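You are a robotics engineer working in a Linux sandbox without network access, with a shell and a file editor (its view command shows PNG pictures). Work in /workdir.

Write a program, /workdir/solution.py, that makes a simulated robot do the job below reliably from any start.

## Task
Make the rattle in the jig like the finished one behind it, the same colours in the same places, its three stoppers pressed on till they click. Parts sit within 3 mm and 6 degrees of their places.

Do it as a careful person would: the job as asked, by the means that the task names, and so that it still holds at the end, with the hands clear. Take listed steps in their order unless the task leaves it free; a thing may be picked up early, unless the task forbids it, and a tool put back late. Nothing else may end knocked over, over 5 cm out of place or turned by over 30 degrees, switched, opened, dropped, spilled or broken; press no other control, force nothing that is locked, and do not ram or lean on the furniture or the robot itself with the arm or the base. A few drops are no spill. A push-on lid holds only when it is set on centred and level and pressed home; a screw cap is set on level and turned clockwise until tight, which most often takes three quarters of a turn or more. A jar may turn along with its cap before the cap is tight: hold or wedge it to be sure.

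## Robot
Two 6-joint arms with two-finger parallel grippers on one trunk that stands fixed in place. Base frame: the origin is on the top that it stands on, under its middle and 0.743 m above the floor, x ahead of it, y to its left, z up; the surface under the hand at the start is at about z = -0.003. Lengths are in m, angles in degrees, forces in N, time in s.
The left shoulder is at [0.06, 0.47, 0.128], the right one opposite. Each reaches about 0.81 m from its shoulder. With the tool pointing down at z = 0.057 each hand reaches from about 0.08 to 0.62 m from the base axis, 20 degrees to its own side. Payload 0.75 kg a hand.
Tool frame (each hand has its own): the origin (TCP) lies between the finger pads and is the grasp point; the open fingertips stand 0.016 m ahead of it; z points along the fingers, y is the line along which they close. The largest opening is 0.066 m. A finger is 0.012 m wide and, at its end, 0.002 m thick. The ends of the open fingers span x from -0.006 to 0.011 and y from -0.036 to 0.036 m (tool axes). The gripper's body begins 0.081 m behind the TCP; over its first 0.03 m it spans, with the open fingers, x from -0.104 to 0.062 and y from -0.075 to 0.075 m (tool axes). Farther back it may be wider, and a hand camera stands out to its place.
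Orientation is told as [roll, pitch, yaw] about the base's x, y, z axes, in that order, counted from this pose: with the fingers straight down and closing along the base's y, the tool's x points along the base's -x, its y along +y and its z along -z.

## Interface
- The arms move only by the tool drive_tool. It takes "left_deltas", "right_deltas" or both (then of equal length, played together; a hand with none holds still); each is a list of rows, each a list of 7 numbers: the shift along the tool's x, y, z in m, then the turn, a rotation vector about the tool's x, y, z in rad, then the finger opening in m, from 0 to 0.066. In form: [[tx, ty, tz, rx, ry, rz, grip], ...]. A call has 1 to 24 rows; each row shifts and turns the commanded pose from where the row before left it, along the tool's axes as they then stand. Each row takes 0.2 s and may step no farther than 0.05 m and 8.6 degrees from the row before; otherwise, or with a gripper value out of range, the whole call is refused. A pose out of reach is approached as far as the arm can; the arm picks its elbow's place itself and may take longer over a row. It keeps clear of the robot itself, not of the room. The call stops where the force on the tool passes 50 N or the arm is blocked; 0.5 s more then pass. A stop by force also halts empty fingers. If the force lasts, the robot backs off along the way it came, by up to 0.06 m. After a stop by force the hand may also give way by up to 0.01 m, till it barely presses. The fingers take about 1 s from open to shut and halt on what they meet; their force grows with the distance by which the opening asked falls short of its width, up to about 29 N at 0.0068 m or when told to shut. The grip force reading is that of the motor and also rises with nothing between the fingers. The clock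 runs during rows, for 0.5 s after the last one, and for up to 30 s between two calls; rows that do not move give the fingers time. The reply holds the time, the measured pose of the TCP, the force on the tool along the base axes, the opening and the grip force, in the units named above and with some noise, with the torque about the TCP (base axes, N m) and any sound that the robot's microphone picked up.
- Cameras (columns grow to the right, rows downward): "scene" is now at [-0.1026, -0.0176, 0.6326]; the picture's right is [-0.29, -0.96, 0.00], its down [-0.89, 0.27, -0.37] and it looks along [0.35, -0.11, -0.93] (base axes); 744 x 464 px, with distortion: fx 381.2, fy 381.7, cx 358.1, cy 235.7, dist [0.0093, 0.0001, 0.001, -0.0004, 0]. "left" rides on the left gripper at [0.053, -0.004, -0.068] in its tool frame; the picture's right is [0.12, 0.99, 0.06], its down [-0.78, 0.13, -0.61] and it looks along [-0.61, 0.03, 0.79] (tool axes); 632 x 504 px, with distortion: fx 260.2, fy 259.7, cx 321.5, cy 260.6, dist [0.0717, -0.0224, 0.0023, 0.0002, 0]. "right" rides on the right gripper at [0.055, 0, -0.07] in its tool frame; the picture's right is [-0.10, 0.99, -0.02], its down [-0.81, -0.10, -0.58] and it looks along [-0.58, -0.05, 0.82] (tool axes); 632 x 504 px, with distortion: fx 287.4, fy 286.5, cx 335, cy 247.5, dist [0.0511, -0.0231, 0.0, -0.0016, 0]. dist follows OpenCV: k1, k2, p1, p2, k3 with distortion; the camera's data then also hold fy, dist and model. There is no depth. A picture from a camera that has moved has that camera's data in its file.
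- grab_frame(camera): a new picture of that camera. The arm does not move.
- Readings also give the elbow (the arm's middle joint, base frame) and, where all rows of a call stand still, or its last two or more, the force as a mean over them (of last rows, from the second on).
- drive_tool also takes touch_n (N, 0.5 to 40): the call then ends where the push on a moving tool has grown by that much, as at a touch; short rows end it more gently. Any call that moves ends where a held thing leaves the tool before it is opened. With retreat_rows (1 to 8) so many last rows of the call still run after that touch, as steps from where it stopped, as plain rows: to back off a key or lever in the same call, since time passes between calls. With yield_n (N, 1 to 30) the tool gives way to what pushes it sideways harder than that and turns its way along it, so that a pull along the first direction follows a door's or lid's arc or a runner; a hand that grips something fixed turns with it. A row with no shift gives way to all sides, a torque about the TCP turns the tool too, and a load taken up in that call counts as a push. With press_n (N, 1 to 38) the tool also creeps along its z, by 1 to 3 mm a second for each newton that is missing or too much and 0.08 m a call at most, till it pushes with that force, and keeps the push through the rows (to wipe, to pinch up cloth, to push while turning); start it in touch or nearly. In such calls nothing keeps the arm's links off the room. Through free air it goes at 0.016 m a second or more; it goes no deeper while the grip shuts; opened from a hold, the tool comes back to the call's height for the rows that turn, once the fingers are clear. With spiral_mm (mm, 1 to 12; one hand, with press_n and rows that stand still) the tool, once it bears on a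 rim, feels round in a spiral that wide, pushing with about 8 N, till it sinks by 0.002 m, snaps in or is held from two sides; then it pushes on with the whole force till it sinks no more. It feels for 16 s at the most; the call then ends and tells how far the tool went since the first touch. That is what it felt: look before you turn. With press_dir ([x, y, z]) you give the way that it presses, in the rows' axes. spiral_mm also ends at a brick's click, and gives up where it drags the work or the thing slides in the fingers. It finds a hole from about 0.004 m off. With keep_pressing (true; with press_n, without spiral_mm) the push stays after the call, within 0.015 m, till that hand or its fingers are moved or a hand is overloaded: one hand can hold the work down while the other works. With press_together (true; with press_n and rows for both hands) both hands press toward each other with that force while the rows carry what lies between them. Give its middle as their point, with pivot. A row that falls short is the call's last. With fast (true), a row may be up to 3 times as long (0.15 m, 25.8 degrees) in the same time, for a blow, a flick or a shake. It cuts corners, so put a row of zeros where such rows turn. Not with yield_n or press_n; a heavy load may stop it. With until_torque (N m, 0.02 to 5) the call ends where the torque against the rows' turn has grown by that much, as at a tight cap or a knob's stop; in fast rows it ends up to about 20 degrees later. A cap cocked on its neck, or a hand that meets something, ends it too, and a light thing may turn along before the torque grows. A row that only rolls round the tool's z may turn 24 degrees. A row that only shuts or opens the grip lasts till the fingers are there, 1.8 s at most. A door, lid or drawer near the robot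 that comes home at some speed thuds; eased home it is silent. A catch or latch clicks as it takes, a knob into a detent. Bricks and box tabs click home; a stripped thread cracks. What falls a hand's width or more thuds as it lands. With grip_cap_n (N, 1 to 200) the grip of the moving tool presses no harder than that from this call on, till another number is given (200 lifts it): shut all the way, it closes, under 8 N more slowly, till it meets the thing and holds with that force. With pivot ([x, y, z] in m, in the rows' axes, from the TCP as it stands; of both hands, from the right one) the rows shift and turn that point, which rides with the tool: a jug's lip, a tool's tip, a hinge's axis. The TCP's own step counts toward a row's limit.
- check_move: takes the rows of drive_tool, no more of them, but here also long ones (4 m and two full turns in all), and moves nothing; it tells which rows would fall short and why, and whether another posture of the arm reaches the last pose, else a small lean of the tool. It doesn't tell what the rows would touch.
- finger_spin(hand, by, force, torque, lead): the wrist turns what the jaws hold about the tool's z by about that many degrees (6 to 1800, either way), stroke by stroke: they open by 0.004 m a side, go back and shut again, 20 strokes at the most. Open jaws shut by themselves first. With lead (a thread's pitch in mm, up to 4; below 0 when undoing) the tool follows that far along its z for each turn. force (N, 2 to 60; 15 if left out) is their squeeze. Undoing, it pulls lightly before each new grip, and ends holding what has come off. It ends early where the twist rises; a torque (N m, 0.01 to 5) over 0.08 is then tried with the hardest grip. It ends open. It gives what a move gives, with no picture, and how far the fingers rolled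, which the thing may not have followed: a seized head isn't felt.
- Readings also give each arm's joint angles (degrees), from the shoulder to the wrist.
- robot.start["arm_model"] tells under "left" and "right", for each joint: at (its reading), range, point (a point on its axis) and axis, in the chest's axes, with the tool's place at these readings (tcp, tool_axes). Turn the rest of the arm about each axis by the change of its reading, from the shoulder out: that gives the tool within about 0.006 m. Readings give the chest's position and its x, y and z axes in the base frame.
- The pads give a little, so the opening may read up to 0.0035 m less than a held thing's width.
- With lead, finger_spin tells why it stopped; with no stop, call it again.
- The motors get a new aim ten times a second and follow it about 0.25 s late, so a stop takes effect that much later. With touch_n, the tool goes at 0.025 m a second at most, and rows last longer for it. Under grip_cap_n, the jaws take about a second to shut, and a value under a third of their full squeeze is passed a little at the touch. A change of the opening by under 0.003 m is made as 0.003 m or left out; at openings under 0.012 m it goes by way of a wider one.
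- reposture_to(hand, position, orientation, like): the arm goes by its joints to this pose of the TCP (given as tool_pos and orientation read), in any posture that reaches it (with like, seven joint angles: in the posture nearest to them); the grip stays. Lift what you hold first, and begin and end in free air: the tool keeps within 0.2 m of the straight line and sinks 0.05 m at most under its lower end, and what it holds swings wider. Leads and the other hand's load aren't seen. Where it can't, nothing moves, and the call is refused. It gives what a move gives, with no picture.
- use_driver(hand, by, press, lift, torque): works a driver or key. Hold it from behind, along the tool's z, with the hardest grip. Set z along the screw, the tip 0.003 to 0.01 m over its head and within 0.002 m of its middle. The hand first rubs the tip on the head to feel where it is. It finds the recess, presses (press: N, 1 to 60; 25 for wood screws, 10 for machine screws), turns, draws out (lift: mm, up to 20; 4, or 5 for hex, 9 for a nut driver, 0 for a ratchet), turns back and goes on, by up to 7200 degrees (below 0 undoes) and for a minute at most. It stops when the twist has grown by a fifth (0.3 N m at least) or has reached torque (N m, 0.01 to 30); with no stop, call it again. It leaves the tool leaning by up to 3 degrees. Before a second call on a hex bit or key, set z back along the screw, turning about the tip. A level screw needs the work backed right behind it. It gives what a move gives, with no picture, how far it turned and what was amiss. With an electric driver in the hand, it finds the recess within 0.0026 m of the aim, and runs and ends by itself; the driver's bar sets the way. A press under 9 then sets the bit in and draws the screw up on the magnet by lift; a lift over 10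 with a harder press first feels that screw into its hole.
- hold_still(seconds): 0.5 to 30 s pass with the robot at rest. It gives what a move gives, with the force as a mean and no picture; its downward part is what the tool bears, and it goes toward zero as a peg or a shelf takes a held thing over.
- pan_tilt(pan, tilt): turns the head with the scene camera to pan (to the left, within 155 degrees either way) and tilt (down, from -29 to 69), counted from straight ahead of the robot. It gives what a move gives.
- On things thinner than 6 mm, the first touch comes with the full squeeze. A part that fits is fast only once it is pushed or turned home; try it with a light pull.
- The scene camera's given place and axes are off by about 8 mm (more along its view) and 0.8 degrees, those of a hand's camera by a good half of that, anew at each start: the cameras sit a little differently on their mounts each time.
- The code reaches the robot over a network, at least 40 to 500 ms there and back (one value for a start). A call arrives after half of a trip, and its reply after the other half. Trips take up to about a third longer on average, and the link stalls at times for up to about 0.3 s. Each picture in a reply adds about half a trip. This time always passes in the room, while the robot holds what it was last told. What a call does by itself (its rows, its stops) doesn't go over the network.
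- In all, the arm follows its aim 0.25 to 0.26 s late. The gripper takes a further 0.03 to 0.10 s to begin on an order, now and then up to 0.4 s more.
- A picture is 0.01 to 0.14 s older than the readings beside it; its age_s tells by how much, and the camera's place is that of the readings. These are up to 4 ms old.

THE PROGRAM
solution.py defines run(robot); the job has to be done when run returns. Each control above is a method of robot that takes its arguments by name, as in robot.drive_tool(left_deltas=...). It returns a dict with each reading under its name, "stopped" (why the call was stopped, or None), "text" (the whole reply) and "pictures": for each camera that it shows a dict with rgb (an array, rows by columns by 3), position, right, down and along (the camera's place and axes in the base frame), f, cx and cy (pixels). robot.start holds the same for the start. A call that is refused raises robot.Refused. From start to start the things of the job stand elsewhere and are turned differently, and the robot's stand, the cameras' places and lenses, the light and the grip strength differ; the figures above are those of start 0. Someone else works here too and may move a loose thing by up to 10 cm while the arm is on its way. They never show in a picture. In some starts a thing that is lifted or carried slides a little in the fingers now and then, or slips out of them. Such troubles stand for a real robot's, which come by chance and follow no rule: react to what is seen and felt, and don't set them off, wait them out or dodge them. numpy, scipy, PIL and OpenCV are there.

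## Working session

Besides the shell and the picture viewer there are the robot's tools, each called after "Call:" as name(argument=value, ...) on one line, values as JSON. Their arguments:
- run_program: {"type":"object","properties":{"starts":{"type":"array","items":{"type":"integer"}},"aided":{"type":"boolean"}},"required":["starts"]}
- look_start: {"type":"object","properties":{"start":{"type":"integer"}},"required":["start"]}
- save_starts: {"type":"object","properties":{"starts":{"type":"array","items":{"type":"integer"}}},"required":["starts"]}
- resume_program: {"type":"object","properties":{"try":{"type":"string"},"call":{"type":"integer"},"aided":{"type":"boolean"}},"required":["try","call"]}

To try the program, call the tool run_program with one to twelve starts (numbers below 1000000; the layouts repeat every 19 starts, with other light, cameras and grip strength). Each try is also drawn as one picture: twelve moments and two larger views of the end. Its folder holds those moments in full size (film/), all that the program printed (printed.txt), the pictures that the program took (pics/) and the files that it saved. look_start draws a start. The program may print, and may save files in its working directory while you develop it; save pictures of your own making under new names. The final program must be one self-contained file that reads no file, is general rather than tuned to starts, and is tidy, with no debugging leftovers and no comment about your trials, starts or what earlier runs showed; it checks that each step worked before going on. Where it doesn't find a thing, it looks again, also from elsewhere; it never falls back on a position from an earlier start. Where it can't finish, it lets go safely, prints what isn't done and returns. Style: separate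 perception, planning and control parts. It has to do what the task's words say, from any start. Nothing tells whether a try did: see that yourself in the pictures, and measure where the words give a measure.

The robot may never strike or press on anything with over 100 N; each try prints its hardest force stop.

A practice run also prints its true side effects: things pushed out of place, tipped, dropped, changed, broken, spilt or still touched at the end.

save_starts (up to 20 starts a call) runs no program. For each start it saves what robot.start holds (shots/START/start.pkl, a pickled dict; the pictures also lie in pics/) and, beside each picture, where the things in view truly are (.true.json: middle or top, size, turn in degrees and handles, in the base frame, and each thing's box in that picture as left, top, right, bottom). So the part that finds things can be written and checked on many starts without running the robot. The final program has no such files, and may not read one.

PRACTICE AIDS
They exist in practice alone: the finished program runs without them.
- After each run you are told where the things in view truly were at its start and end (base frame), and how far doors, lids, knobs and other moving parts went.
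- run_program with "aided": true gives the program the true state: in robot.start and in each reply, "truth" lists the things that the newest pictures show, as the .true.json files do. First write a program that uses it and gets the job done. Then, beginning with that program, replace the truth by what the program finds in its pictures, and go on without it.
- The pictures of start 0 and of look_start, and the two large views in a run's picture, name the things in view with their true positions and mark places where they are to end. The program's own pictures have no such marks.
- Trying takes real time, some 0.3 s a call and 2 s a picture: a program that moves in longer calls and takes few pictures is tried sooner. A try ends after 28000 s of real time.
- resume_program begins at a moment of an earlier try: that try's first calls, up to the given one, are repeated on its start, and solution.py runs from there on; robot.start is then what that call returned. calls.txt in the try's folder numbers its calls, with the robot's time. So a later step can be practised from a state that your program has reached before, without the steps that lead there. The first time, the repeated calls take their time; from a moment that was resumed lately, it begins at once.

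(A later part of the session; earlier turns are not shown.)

Call:
run_program(starts=[0,13,16,5,7,4])

```text
start 0: the program ran to its end; ended at 912 s after 577 calls; force stops 0; side effects: none; picture: runs/020_start0/film.png
truly, at the start (base frame, m): red bottle top middle [0.127, 0.276, 0.021], turned 94.0 degrees; white bead middle [0.169, -0.35, 0.005], turned 107.0 degrees; yellow bottle top middle [0.142, 0.214, 0.021], turned -76.0 degrees; green bottle top middle [0.063, 0.257, 0.021], turned -68.0 degrees; black bead middle [0.358, -0.095, 0.005], turned -108.0 degrees; red bottle top middle [0.08, 0.199, 0.021], turned 112.0 degrees; yellow bottle top middle [0.095, 0.137, 0.021], turned 109.0 degrees; blue bead middle [0.318, -0.485, 0.005], turned -47.0 degrees; green bottle top middle [0.158, 0.154, 0.021], turned 89.0 degrees; stopper middle [0.295, -0.258, 0.017], turned -97.0 degrees; stopper middle [0.259, -0.337, 0.017], turned -16.0 degrees; stopper middle [0.268, -0.42, 0.017], turned 8.0 degrees; bead board middle [0.267, -0.344, 0.006], turned -79.0 degrees; bottle top board middle [0.112, 0.205, 0.01], turned -75.0 degrees; finished rattle middle [0.462, -0.057, 0.105], turned -86.0 degrees
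truly, at the end (base frame, m): red bottle top middle [0.232, -0.052, 0.022], turned -6.0 degrees; yellow bottle top middle [0.241, -0.183, 0.022], turned 111.0 degrees; green bottle top middle [0.24, -0.182, 0.04], turned -173.0 degrees; red bottle top middle [0.237, -0.117, 0.04], turned 40.0 degrees; yellow bottle top middle [0.231, -0.051, 0.04], turned 40.0 degrees; blue bead middle [0.241, -0.182, 0.033], turned -42.0 degrees; green bottle top middle [0.237, -0.117, 0.022], turned -12.0 degrees; stopper middle [0.231, -0.052, 0.06], turned -133.0 degrees; stopper middle [0.236, -0.117, 0.06], turned -45.0 degrees; stopper middle [0.24, -0.183, 0.06], turned 8.0 degrees; bead board middle [0.267, -0.344, 0.006], turned -79.0 degrees; bottle top board middle [0.108, 0.209, 0.01], turned -75.0 degrees; rattle stick middle [0.233, -0.072, 0.034], turned -86.0 degrees
calls 577 cpu 88 filled [4, 4, 4] 162pick 217go 220go 223go 344approach 350approach

start 13: the program ran to its end; ended at 783 s after 606 calls; force stops 0; side effects: none; picture: runs/020_start13/film.png
truly, at the start (base frame, m): red bottle top middle [0.371, 0.331, 0.022], turned -63.0 degrees; white bead middle [0.285, -0.323, 0.005], turned 42.0 degrees; yellow bottle top middle [0.358, 0.394, 0.022], turned 99.0 degrees; green bottle top middle [0.292, 0.38, 0.022], turned 103.0 degrees; black bead middle [0.178, -0.301, 0.005], turned 133.0 degrees; red bottle top middle [0.307, 0.318, 0.022], turned -64.0 degrees; yellow bottle top middle [0.385, 0.271, 0.022], turned -69.0 degrees; blue bead middle [0.235, -0.129, 0.015], turned 1.0 degrees; green bottle top middle [0.32, 0.253, 0.022], turned 98.0 degrees; stopper middle [0.348, -0.232, 0.017], turned -13.0 degrees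; stopper middle [0.362, -0.288, 0.017], turned -85.0 degrees; stopper middle [0.379, -0.33, 0.017], turned 122.0 degrees; bead board middle [0.36, -0.296, 0.006], turned -75.0 degrees; bottle top board middle [0.339, 0.324, 0.01], turned -77.0 degrees; finished rattle middle [0.491, 0.039, 0.105], turned -86.0 degrees; rattle stick middle [0.261, 0.022, 0.034], turned -86.0 degrees
truly, at the end (base frame, m): red bottle top middle [0.266, -0.024, 0.041], turned 148.0 degrees; yellow bottle top middle [0.271, -0.091, 0.022], turned -70.0 degrees; green bottle top middle [0.27, -0.092, 0.041], turned 113.0 degrees; red bottle top middle [0.26, 0.041, 0.022], turned 149.0 degrees; yellow bottle top middle [0.26, 0.041, 0.041], turned 100.0 degrees; green bottle top middle [0.265, -0.026, 0.022], turned -52.0 degrees; stopper middle [0.265, -0.025, 0.061], turned -50.0 degrees; stopper middle [0.26, 0.042, 0.061], turned -108.0 degrees; stopper middle [0.27, -0.092, 0.061], turned 107.0 degrees; bottle top board middle [0.338, 0.326, 0.01], turned -77.0 degrees; bead board middle [0.36, -0.296, 0.006], turned -75.0 degrees
calls 606 cpu 57 filled [4, 4, 4]

start 16: the program ran to its end; ended at 898 s after 611 calls; force stops 0; side effects: none; picture: runs/020_start16/film.png
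truly, at the start (base frame, m): red bottle top middle [0.431, 0.155, 0.019], turned 79.0 degrees; white bead middle [0.408, -0.072, 0.001], turned 84.0 degrees; yellow bottle top middle [0.354, 0.281, 0.019], turned -89.0 degrees; green bottle top middle [0.36, 0.214, 0.019], turned 78.0 degrees; black bead middle [0.221, -0.157, 0.002], turned 105.0 degrees; red bottle top middle [0.424, 0.285, 0.019], turned 75.0 degrees; yellow bottle top middle [0.364, 0.149, 0.019], turned -75.0 degrees; blue bead middle [0.197, -0.427, 0.014], turned -151.0 degrees; green bottle top middle [0.429, 0.221, 0.019], turned -90.0 degrees; stopper middle [0.239, -0.242, 0.014], turned -70.0 degrees; stopper middle [0.246, -0.279, 0.014], turned -138.0 degrees; stopper middle [0.274, -0.356, 0.014], turned 99.0 degrees; rattle stick middle [0.285, -0.022, 0.032], turned -88.0 degrees; finished rattle middle [0.515, -0.014, 0.102], turned -88.0 degrees; bottle top board middle [0.393, 0.218, 0.007], turned -86.0 degrees; bead board middle [0.226, -0.325, 0.003], turned -79.0 degrees
truly, at the end (base frame, m): red bottle top middle [0.288, -0.07, 0.039], turned 95.0 degrees; white bead middle [0.285, -0.001, 0.032], turned -88.0 degrees; yellow bottle top middle [0.286, 0.0, 0.039], turned 129.0 degrees; green bottle top middle [0.289, -0.139, 0.039], turned -59.0 degrees; black bead middle [0.288, -0.07, 0.032], turned -171.0 degrees; red bottle top middle [0.284, -0.001, 0.02], turned -106.0 degrees; yellow bottle top middle [0.289, -0.139, 0.02], turned -177.0 degrees; blue bead middle [0.29, -0.138, 0.032], turned -159.0 degrees; green bottle top middle [0.286, -0.07, 0.02], turned 73.0 degrees; stopper middle [0.289, -0.138, 0.06], turned -161.0 degrees; stopper middle [0.287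, -0.069, 0.06], turned 171.0 degrees; stopper middle [0.285, -0.001, 0.06], turned 69.0 degrees; bead board middle [0.226, -0.325, 0.003], turned -79.0 degrees; bottle top board middle [0.391, 0.219, 0.007], turned -86.0 degrees
calls 611 cpu 64 filled [4, 4, 4] 213check_held 232check_held

start 5: the program ran to its end; ended at 1004 s after 666 calls; force stops 9, the hardest at 82 N; side effects: none; picture: runs/020_start5/film.png
truly, at the start (base frame, m): red bottle top middle [0.372, 0.191, 0.021], turned 20.0 degrees; white bead middle [0.429, -0.54, 0.004], turned 91.0 degrees; yellow bottle top middle [0.278, 0.112, 0.021], turned -131.0 degrees; green bottle top middle [0.332, 0.241, 0.021], turned -141.0 degrees; black bead middle [0.524, -0.484, 0.004], turned 80.0 degrees; red bottle top middle [0.326, 0.152, 0.021], turned 40.0 degrees; yellow bottle top middle [0.284, 0.203, 0.021], turned 17.0 degrees; blue bead middle [0.329, -0.333, 0.004], turned -32.0 degrees; green bottle top middle [0.237, 0.163, 0.021], turned 38.0 degrees; stopper middle [0.262, -0.347, 0.016], turned -148.0 degrees; stopper middle [0.293, -0.378, 0.016], turned -180.0 degrees; stopper middle [0.356, -0.461, 0.016], turned 121.0 degrees; rattle stick middle [0.388, -0.109, 0.033], turned -89.0 degrees; bottle top board middle [0.306, 0.177, 0.009], turned -141.0 degrees; finished rattle middle [0.619, -0.106, 0.105], turned -89.0 degrees; bead board middle [0.282, -0.403, 0.005], turned -61.0 degrees
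truly, at the end (base frame, m): red bottle top middle [0.388, -0.09, 0.021], turned -108.0 degrees; white bead middle [0.388, -0.09, 0.032], turned 102.0 degrees; yellow bottle top middle [0.248, -0.145, -0.001], turned -30.0 degrees; green bottle top middle [0.331, 0.241, 0.021], turned -141.0 degrees; black bead middle [0.39, -0.155, 0.032], turned 94.0 degrees; red bottle top middle [0.325, 0.151, 0.021], turned 40.0 degrees; yellow bottle top middle [0.392, -0.218, 0.021], turned -104.0 degrees; blue bead middle [0.391, -0.219, 0.032], turned -50.0 degrees; green bottle top middle [0.39, -0.154, 0.021], turned -72.0 degrees; stopper middle [0.262, -0.347, 0.016], turned -148.0 degrees; stopper middle [0.293, -0.378, 0.016], turned -180.0 degrees; stopper middle [0.356, -0.461, 0.016], turned 121.0 degrees; bead board middle [0.282, -0.403, 0.005], turned -61.0 degrees; bottle top board middle [0.305, 0.176, 0.009], turned -141.0 degrees; rattle stick middle [0.388, -0.11, 0.033], turned -89.0 degrees
Not done: the yellow bottle top did not get onto pin 1. The three pins hold [2, 2, 2] of their 4 parts each.
calls 666 cpu 80 filled [2, 2, 2] 359pick 371pick 425pick 439pick 452pick 467pick 531pick 543pick 576pick

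start 7: the program ran to its end; ended at 985 s after 624 calls; force stops 0; side effects: none; picture: runs/020_start7/film.png
truly, at the start (base frame, m): red bottle top middle [0.112, 0.239, 0.024], turned -113.0 degrees; white bead middle [0.35, -0.125, 0.006], turned -59.0 degrees; yellow bottle top middle [0.156, 0.364, 0.024], turned -113.0 degrees; green bottle top middle [0.135, 0.301, 0.024], turned 58.0 degrees; black bead middle [0.217, -0.254, 0.006], turned 167.0 degrees; red bottle top middle [0.221, 0.341, 0.024], turned 66.0 degrees; yellow bottle top middle [0.199, 0.276, 0.024], turned 85.0 degrees; blue bead middle [0.393, -0.095, 0.006], turned -44.0 degrees; green bottle top middle [0.178, 0.215, 0.024], turned 71.0 degrees; stopper middle [0.384, -0.193, 0.019], turned -33.0 degrees; stopper middle [0.446, -0.312, 0.019], turned 91.0 degrees; stopper middle [0.363, -0.436, 0.006], turned 112.0 degrees; bead board middle [0.385, -0.287, 0.007], turned -63.0 degrees; bottle top board middle [0.167, 0.289, 0.011], turned -109.0 degrees
truly, at the end (base frame, m): red bottle top middle [0.281, -0.06, 0.044], turned 149.0 degrees; white bead middle [0.275, 0.009, 0.036], turned -179.0 degrees; yellow bottle top middle [0.274, 0.01, 0.044], turned 114.0 degrees; green bottle top middle [0.287, -0.129, 0.044], turned -38.0 degrees; black bead middle [0.281, -0.06, 0.036], turned 125.0 degrees; red bottle top middle [0.274, 0.008, 0.024], turned -68.0 degrees; yellow bottle top middle [0.288, -0.13, 0.024], turned -103.0 degrees; blue bead middle [0.287, -0.129, 0.036], turned -146.0 degrees; green bottle top middle [0.28, -0.061, 0.024], turned -38.0 degrees; stopper middle [0.274, 0.009, 0.065], turned -106.0 degrees; stopper middle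 [0.281, -0.06, 0.065], turned 53.0 degrees; stopper middle [0.287, -0.13, 0.065], turned 111.0 degrees; bottle top board middle [0.165, 0.29, 0.011], turned -110.0 degrees; bead board middle [0.385, -0.287, 0.007], turned -63.0 degrees
calls 624 cpu 65 filled [4, 4, 4] 164pick 246check_held

start 4: the program ran to its end; ended at 5993 s after 2484 calls; force stops 0; side effects: none; picture: runs/020_start4/film.png
truly, at the start (base frame, m): red bottle top middle [0.357, 0.355, 0.014], turned 73.0 degrees; white bead middle [0.187, -0.366, -0.002], turned 88.0 degrees; yellow bottle top middle [0.419, 0.297, 0.014], turned 93.0 degrees; green bottle top middle [0.359, 0.295, 0.014], turned -81.0 degrees; black bead middle [0.165, -0.209, -0.002], turned 60.0 degrees; red bottle top middle [0.419, 0.358, 0.014], turned 87.0 degrees; yellow bottle top middle [0.36, 0.236, 0.014], turned 88.0 degrees; blue bead middle [0.37, -0.265, -0.002], turned -117.0 degrees; green bottle top middle [0.421, 0.24, 0.014], turned -87.0 degrees; stopper middle [0.303, -0.202, 0.009], turned 116.0 degrees; stopper middle [0.304, -0.306, 0.009], turned -29.0 degrees; stopper middle [0.302, -0.425, -0.002], turned 3.0 degrees; bead board middle [0.278, -0.284, -0.001], turned -87.0 degrees; bottle top board middle [0.389, 0.297, 0.003], turned -89.0 degrees; rattle stick middle [0.253, -0.004, 0.025], turned -89.0 degrees; finished rattle middle [0.483, -0.001, 0.099], turned -89.0 degrees
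truly, at the end (base frame, m): red bottle top middle [0.349, 0.348, 0.014], turned 84.0 degrees; white bead middle [0.187, -0.366, -0.002], turned 88.0 degrees; yellow bottle top middle [0.254, 0.059, 0.014], turned 57.0 degrees; green bottle top middle [0.36, 0.291, 0.014], turned -69.0 degrees; black bead middle [0.165, -0.209, -0.002], turned 60.0 degrees; red bottle top middle [0.251, 0.014, 0.014], turned -146.0 degrees; yellow bottle top middle [0.254, 0.059, 0.02], turned -160.0 degrees; blue bead middle [0.37, -0.265, -0.002], turned -117.0 degrees; green bottle top middle [0.254, -0.047, 0.014], turned -108.0 degrees; stopper middle [0.303, -0.202, 0.009], turned 116.0 degrees; stopper middle [0.304, -0.306, 0.009], turned -29.0 degrees; stopper middle [0.302, -0.425, -0.002], turned 3.0 degrees; bead board middle [0.278, -0.284, -0.001], turned -87.0 degrees; bottle top board middle [0.391, 0.298, 0.003], turned -78.0 degrees
Not done: the yellow bottle top did not get onto pin 3. The three pins hold [1, 1, 0] of their 4 parts each.
calls 2484 cpu 1199 filled [1, 1, 0] 57pick 73pick 91pick 110pick 197pick 219pick 229sight 240sight 250sight 260sight 275sight 285sight
```

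```bash
cd /workdir && ls && wc -l src/*
```

```text
dev
pics
runs
shots
solution.py
src
start0
  141 src/10_geometry.py
  105 src/20_things.py
  172 src/30_views.py
  239 src/32_jig.py
  139 src/34_parts.py
  147 src/36_bench.py
  214 src/40_planning.py
  137 src/50_control.py
  391 src/60_job.py
 1685 total
```

```bash
cd /workdir && cat src/60_job*
```

```text
# ======================================================================================
# The job
# ======================================================================================


SQUEEZE = {CAP: 12, BEAD: 20, STOPPER: 20}  # newtons at the most
PINCH = (200, 4)  # hard, to shut against the table's friction, then light, lest the cone be squeezed out


class NoWay(Mishap):
    """The arm cannot get to a place."""


class GiveUp(Exception):
    """The job cannot be finished."""


class Assembler:
    def __init__(self, robot):
        start = robot.start
        kinematics = {side: Kinematics(start["arm_model"][side], start["chest position"]) for side in SIDES}
        brackets = {side: invert(read_pose(start, side)) @ View(side, start["pictures"][side]).nominal for side in SIDES}
        self.robot = robot
        self.calibration = Calibration(kinematics, brackets)
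        self.bench = Bench(self.calibration)
        self.planner = Planner(self.bench)
        self.arms = {side: Arm(robot, side, self.calibration) for side in SIDES}
        self.parked = set()
        self.arm = self.arms["right"]
        self.held = None  # the part in the working hand, in the tool's frame
        self.unchecked = False  # whether a part has been at a pin since that pin was last looked at
        self.setbacks = 0
        self.pattern = None

    @property
    def variation(self):
        """An angle that changes with each setback, so that a step is not tried the same way again."""
        return (0, 35, -35, 70, -70)[self.setbacks % 5] * DEG

    # ---- moving about

    def go(self, poses, width=None):
        """Take the working arm to the first of these poses to which there is a clear path."""
        arm = self.arm
        width = arm.width if width is None else width
        for pose in itertools.islice(poses, 6):
            path = self.planner.route(arm.side, arm.pose, pose, max(width, arm.opening))
            if path is not None:
                self.parked.discard(arm.side)
                arm.width = min(width, MAX_OPENING)
                arm.follow(path)
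                return pose
        raise NoWay(f"the {arm.side} arm has no clear way")

    def park(self, *sides):
        for side in sorted(set(sides) - self.parked):
            self.arm = self.arms[side]
            self.go(self.planner.parkings(side))
            self.parked.add(side)

    def work_with(self, side):
        self.park(*set(SIDES) - {side})
        self.arm = self.arms[side]
        return self.arm

    def hand_view(self, point, yaw, height, behind):
        """A view of a point by the working hand, or None if the hand cannot get there."""
        try:
            self.go(self.planner.viewpoints(self.arm.side, point, yaw, height, behind), MAX_OPENING)
        except NoWay:
            return None
        return self.arm.look()

    def head_view(self, pan=0.0, tilt=60.0):
        self.robot.pan_tilt(pan=pan, tilt=tilt)
        view = View("scene", self.robot.grab_frame(camera="scene")["pictures"]["scene"])
        self.calibration.place(view)
        return view

    # ---- getting ready

    def find_jig_and_stand(self):
        for side, arm in self.arms.items():
            raised = shifted(arm.pose, UP * np.clip(0.22 - arm.pose[2, 3], 0, 0.02))
            drawn_in = self.planner.drawn_in(side, self.planner.bearing(side, raised[:3, 3]))
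            arm.follow(self.planner.swing(side, raised, drawn_in, 0)[1:])
        for pan, tilt in HEAD_POSES:
            view = self.head_view(pan, tilt)
            if self.calibration.find_jig(view) and self.bench.find_stand(view):
                return True
        return False

    def calibrate(self, side):
        """Show a hand's camera the jig from several sides."""
        self.work_with(side)
        calibration = self.calibration
        near, far = (0.09, 0.0) if side == self.planner.threading_side() else (-0.09, -0.03)
        fingers_seen, good_views = False, 0
        for x, swerve, height in ((near, 0, 0.22), (far, 60, 0.18), (near, 120, 0.18), (near, -60, 0.18), (far, -100, 0.18),
                                  (far, 30, 0.25), (near, -30, 0.25), (near, 90, 0.2), (far, 0, 0.18)):
            point = apply(calibration.jig(), [x, 0, PADDLE_TOP])
            view = self.hand_view(point, self.planner.bearing(side, point) + swerve * DEG, height, 0.25 * height)
            if view is None:
                continue
            if not fingers_seen:
                fingers_seen = calibration.learn_from_fingers(view)
                view = view.without(finger_bodies(view))
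            good_views += calibration.track_jig(view, first=good_views == 0) is not None
            if fingers_seen and good_views >= 5:
                break
        return fingers_seen and good_views >= 3

    def read_pattern(self):
        """Read the finished rattle's colours till two views agree."""
        self.work_with(self.planner.threading_side())
        readings = []
        for swerve, behind in ((0, 0.18), (12, 0.18), (-12, 0.18), (0, 0.22), (25, 0.22), (-25, 0.22), (0, 0.26)):
            stand = self.bench.stand
            point = apply(stand @ ON_STAND, [PIN_X[1], 0, SEATS[1]])
            view = self.hand_view(point, heading(stand[:, 1]) + swerve * DEG, 0.55 * behind, behind)
            self.pattern = self.bench.read_pattern(view) if view and self.bench.find_stand(view) else None
            if self.pattern and self.pattern in readings:
                return True
            readings.append(self.pattern)
        return False

    def survey(self, pan=0.0, tilt=60.0):
        """Look over the whole table with the head camera."""
        self.park(*SIDES)
        view = self.head_view(pan, tilt)
        self.calibration.track_jig(view)
        self.bench.find_boards(view)
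        self.bench.spot_parts(view)

    # ---- finding a part

    def inspect(self, point):
        """Look at a place from two sides; gives the parts that are seen there."""
        self.work_with(self.planner.side_for(point))
        bearing = self.planner.bearing(self.arm.side, point)
        views = [self.hand_view(point + turn(z=bearing) @ [0, aside, 0], bearing + self.variation, 0.135, 0.02)
                 for aside in (0.04, -0.04)]
        return self.bench.examine(views, point) if all(views) else []

    def follow_leads(self, colour):
        """Visit the places where the map has a part of this colour; gives the first that is there, or None."""
        for _ in range(6):
            leads = [part for part in self.bench.parts if part.colour == colour]
            if not leads:
                break
            lead = max(leads, key=lambda part: part.score)
            for part in sorted(self.inspect(lead.centre), key=lambda part: length(part.centre - lead.centre)):
                if (part.colour == colour and length(part.centre - lead.centre) < 0.03
                        and self.planner.side_for(part.centre, self.arm.side) == self.arm.side):
                    return part
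            self.bench.parts = [part for part in self.bench.parts if part is not lead]
            self.setbacks += 1
        return None

    def find(self, colour):
        """A loose part of this colour, freshly seen by the hand that is to take it."""
        searches = [functools.partial(self.survey, *angles) for angles in HEAD_POSES]
        searches += [functools.partial(self.inspect, point) for point in self.planner.sweep(SHAPES[colour])]
        for search in searches:
            part = self.follow_leads(colour)
            if part is not None:
                part.score = JUST_HANDLED
                return part
            search()
        raise GiveUp(f"no {colour} {SHAPES[colour].name} was found")

    # ---- handling a part

    def sight(self, part, search):
        """The part as the working hand sees it now."""
        view = self.arm.look()
        if self.planner.on_rest(part.centre):
            self.calibration.learn_from_jig(view.without([part.points], 10))
        part = fit_thing(view, part, np.radians([1.5, 1.5, 8]), 0.7 * MM, search)
        if not confirmed(view, part):
            raise Mishap("the part is no longer where it was")
        return part

    def approach(self, part):
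        """Bring the open fingers over a part; gives the grasp that they are set for."""
        for grasp in self.planner.grasps(self.arm.side, part, facing(self.arm.pose) + self.variation)[:16:2]:
            try:
                self.go([shifted(grasp.pose, UP * 22 * MM)], grasp.opening)
                return grasp
            except NoWay:
                continue
        raise Mishap("there is no room for the fingers")

    def straddle(self, part, grasp):
        """Lower the open fingers around a part, evenly on both sides; gives the part as last seen."""
        arm, planner = self.arm, self.planner

        def pose_for(seen):
            return shifted(grasp.pose, planner.grip_point(seen) - planner.grip_point(part))

        near = self.sight(part, 8 * MM)
        arm.settle(shifted(pose_for(near), UP * 15 * MM), 1 * MM, 3 * MM)
        arm.glide(shifted(pose_for(near), -UP * 12 * MM * grasp.pinch), 4 * MM)
        for _ in range(4):
            near = self.sight(near, 4 * MM)
            miss = apply(invert(arm.pose) @ pose_for(near), PAD) - PAD
            if grasp.pinch or (abs(miss) < np.array([1.5, 0.7 if part.shape is CAP else 1.2, 1.5]) * MM).all():
                break
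            arm.settle(pose_for(near), 0.7 * MM, 1.3 * MM)
        return near

    def pick(self, part):
        arm = self.arm
        grasp = self.approach(part)
        near = self.straddle(part, grasp)
        for squeeze in PINCH if grasp.pinch else [SQUEEZE[part.shape]]:
            arm.set_width(2 * part.radius - 7 * MM, squeeze)
        if abs(arm.opening - 2 * part.radius) > (5 if grasp.pinch else 3) * MM:
            raise Mishap("the fingers have not closed squarely on the part")
        held = near.seen_in(invert(arm.pose))
        held.pose[1, 3] = 0
        if held.shape is BEAD and held.axis[2] > 0:
            held.pose = held.pose @ frame(turn(y=np.pi))
        self.held = held
        self.bench.parts.remove(part)
        arm.rise(0.04 if grasp.pinch else 0.03)
        self.check_held()

    def check_held(self):
        """See how the held part sits in the fingers; gives the view with that part hidden."""
        view = self.arm.look()
        part = fit_thing(view, self.held.seen_in(view.tool), 4 * DEG, 0.7 * MM, 6 * MM)
        if not self.arm.gripping or not confirmed(view, part):
            raise Mishap("the part does not sit in the fingers")
        self.held = part.seen_in(invert(view.tool))
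        return view.without([part.points])

    def let_go(self):
        self.arm.set_width(2 * self.held.radius + 12 * MM)
        self.held = None
        self.arm.rise(0.025)

    def lay(self, poses):
        """Lay the held part down with the hand in one of these poses."""
        arm = self.arm
        above = self.go(shifted(pose, UP * 0.02) for pose in poses)
        arm.settle(shifted(above, -UP * 0.012), 1.5 * MM, 3 * MM)
        arm.glide(shifted(above, -UP * 0.02), 4 * MM)
        self.bench.parts.append(Thing(self.held.colour, arm.pose @ self.held.pose, JUST_HANDLED))
        self.let_go()

    def set_down(self):
        """Leave the held part upright for the threading hand: a bottle top on the handle, else on the table."""
        planner, side, held, rest = self.planner, self.arm.side, self.held, self.bench.rest
        if held.shape is CAP and held.axis[2] < -np.cos(40 * DEG):
            along = rest[:3, 0] * np.sign(rest[:3, 0] @ (rest[:3, 3] - planner.shoulder(side)))
            self.lay(planner.carries(side, held, rest[:3, 3] + UP * MM, heading(along), 20 * DEG))
        else:
            spots = planner.free_spots({side, planner.threading_side()})[:12:3]
            self.lay(pose for lean in (30 * DEG, 130 * DEG) for spot in spots
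                     for pose in planner.carries(side, held, spot, planner.bearing(side, spot), lean))

    def recover(self):
        """After a mishap: empty the hand and raise it. A part that it has lost is sought under it first."""
        arm, held = self.arm, self.held
        if held is not None and arm.gripping:
            arm.rise()
            self.set_down()
            return
        self.held = None
        under_hand = [*apply(arm.pose, PAD)[:2], self.calibration.table + 10 * MM]
        arm.set_width(arm.width + 18 * MM * arm.closed)
        arm.rise()
        if held is not None:
            self.survey()
            self.bench.parts.append(Thing(held.colour, frame(origin=under_hand), JUST_HANDLED))

    # ---- at the jig

    def find_stick(self, view):
        stick = self.calibration.track_jig(view)
        if stick is None:
            raise Mishap("the jig is not in view")
        return stick

    def aim(self, pin):
        """The tool's pose in which the mouth of the held part's hole meets the pin's tip, by a new view."""
        tip = apply(self.find_stick(self.check_held()), [PIN_X[pin], 0, PIN_TOP])
        mouth = self.held.centre + self.held.axis * self.held.half * (1 if self.held.shape is CAP else -1)
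        return frame(self.arm.pose[:3, :3], tip) @ frame(origin=-mouth)

    def thread(self, pin):
        """Bring the held part over a pin and down on it."""
        arm, jig = self.arm, self.calibration.jig()
        arm.clicked, self.unchecked = False, True
        point = apply(jig, [PIN_X[pin], 8 * MM, PIN_TOP]) + UP * 0.018
        self.go(self.planner.carries(arm.side, self.held, point, heading(jig[:, 1]), 4 * DEG))
        goal = self.aim(pin)
        for _ in range(4):
            arm.glide(shifted(goal, UP * 11 * MM))
            arm.settle(shifted(goal, UP * 3 * MM), 1.5 * MM, 1.5 * MM)
            goal = self.aim(pin)
            arm.settle(shifted(goal, UP * 3 * MM), 0.6 * MM, 2 * MM)
            arm.glide(shifted(goal, -UP * 10 * MM), 2 * MM)
            goal = goal if arm.clicked else self.aim(pin)
            if arm.clicked or (goal - arm.pose)[2, 3] > 4.5 * MM:
                self.let_go()
                return
        raise Mishap("the part does not go on the pin")

    def seated(self, colour, pin):
        """Whether the next place on a pin holds a part of this colour, as seen from here or from aside."""
        jig, place = self.calibration.jig(), seat(pin, self.calibration.filled[pin])
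        arm = self.work_with(self.planner.threading_side())
        others = (self.hand_view((jig @ place)[:3, 3], heading(jig[:, 1]) + swerve, 0.13, 0.04) for swerve in (0.4, -0.4))
        for view in filter(None, itertools.chain([arm.look()], others)):
            stick = self.calibration.track_jig(view) if length((view.pose - jig @ place)[:3, 3]) < 0.22 else None
            if stick is not None:
                part = fit_thing(view, Thing(colour, stick @ place), 3 * DEG, [0.7 * MM, 0.7 * MM, 4 * MM], 5 * MM)
                if confirmed(view, part) and part.score > 0.7 and length(part.centre - (stick @ place)[:3, 3]) < 5 * MM:
                    return True
        return False

    def mount(self, colour, pin):
        """Take a part one stage on, to the threading hand or onto the pin; tells whether it is seated."""
        if not self.unchecked:
            self.pick(self.find(colour))
            if self.arm.side != self.planner.threading_side() or self.held.axis[2] > -np.cos(26 * DEG):
                self.set_down()
                return False
            self.thread(pin)
        seated, self.unchecked = self.seated(colour, pin), False
        self.calibration.filled[pin] += seated
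        return seated

    def press_home(self, pin):
        """Press the stopper on a pin with both fingertips; tells whether it has clicked."""
        arm = self.arm
        if not arm.clicked:
            arm.set_width(4.5 * MM)
            top = apply(self.find_stick(arm.look()) @ seat(pin, 3), UP * (STOPPER.half + 1.5 * MM))
            poses = [hand_pose(top, facing(arm.pose), own=TIP), frame(arm.pose[:3, :3], top) @ frame(origin=-TIP)]
            pose = poses[0] if self.planner.reaches(arm.side, poses[0], 0.03) else poses[1]
            arm.settle(shifted(pose, UP * 4 * MM), 0.8 * MM, 2 * MM)
            arm.glide(shifted(pose, -UP * 3 * MM), 2 * MM)
            arm.press()
            arm.rise(0.02)
        return arm.clicked

    # ---- the whole job

    def insist(self, failure, step, *arguments, times=3):
        """Repeat a step till it tells that it has worked, and put the hand in order after each mishap."""
        self.setbacks, upset = 0, False
        for _ in range(times):
            try:
                if upset:
                    self.recover()
                upset = False
                if step(*arguments):
                    return
            except Mishap:
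                self.setbacks, upset = self.setbacks + 1, True
        raise GiveUp(failure)

    def assemble(self):
        self.insist("the jig and the finished rattle were not found", self.find_jig_and_stand)
        for side in sorted(SIDES, key=lambda side: side != self.planner.threading_side()):
            self.insist(f"the {side} hand's camera could not be calibrated", self.calibrate, side)
        self.insist("the finished rattle's colours could not be read", self.read_pattern)
        for layer, pin in itertools.product(range(4), range(3)):
            colour = self.pattern[pin][layer]
            self.insist(f"the {colour} {LAYERS[layer].name} did not get onto pin {pin + 1}", self.mount, colour, pin, times=20)
            if LAYERS[layer] is STOPPER:
                self.insist(f"the stopper on pin {pin + 1} did not click", self.press_home, pin, times=6)

    def withdraw(self):
        """Leave both hands empty and clear of the work."""
        if self.held is not None or self.arm.closed:
            self.recover()
        self.park(*SIDES)
        return True


def run(robot):
    job = Assembler(robot)
    for stage in (job.assemble, functools.partial(job.insist, "the hands could not be drawn back", job.withdraw)):
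        try:
            stage()
        except (GiveUp, robot.Refused) as failure:
            print(f"Not done: {failure}. The three pins hold {job.calibration.filled} of their 4 parts each.")
```

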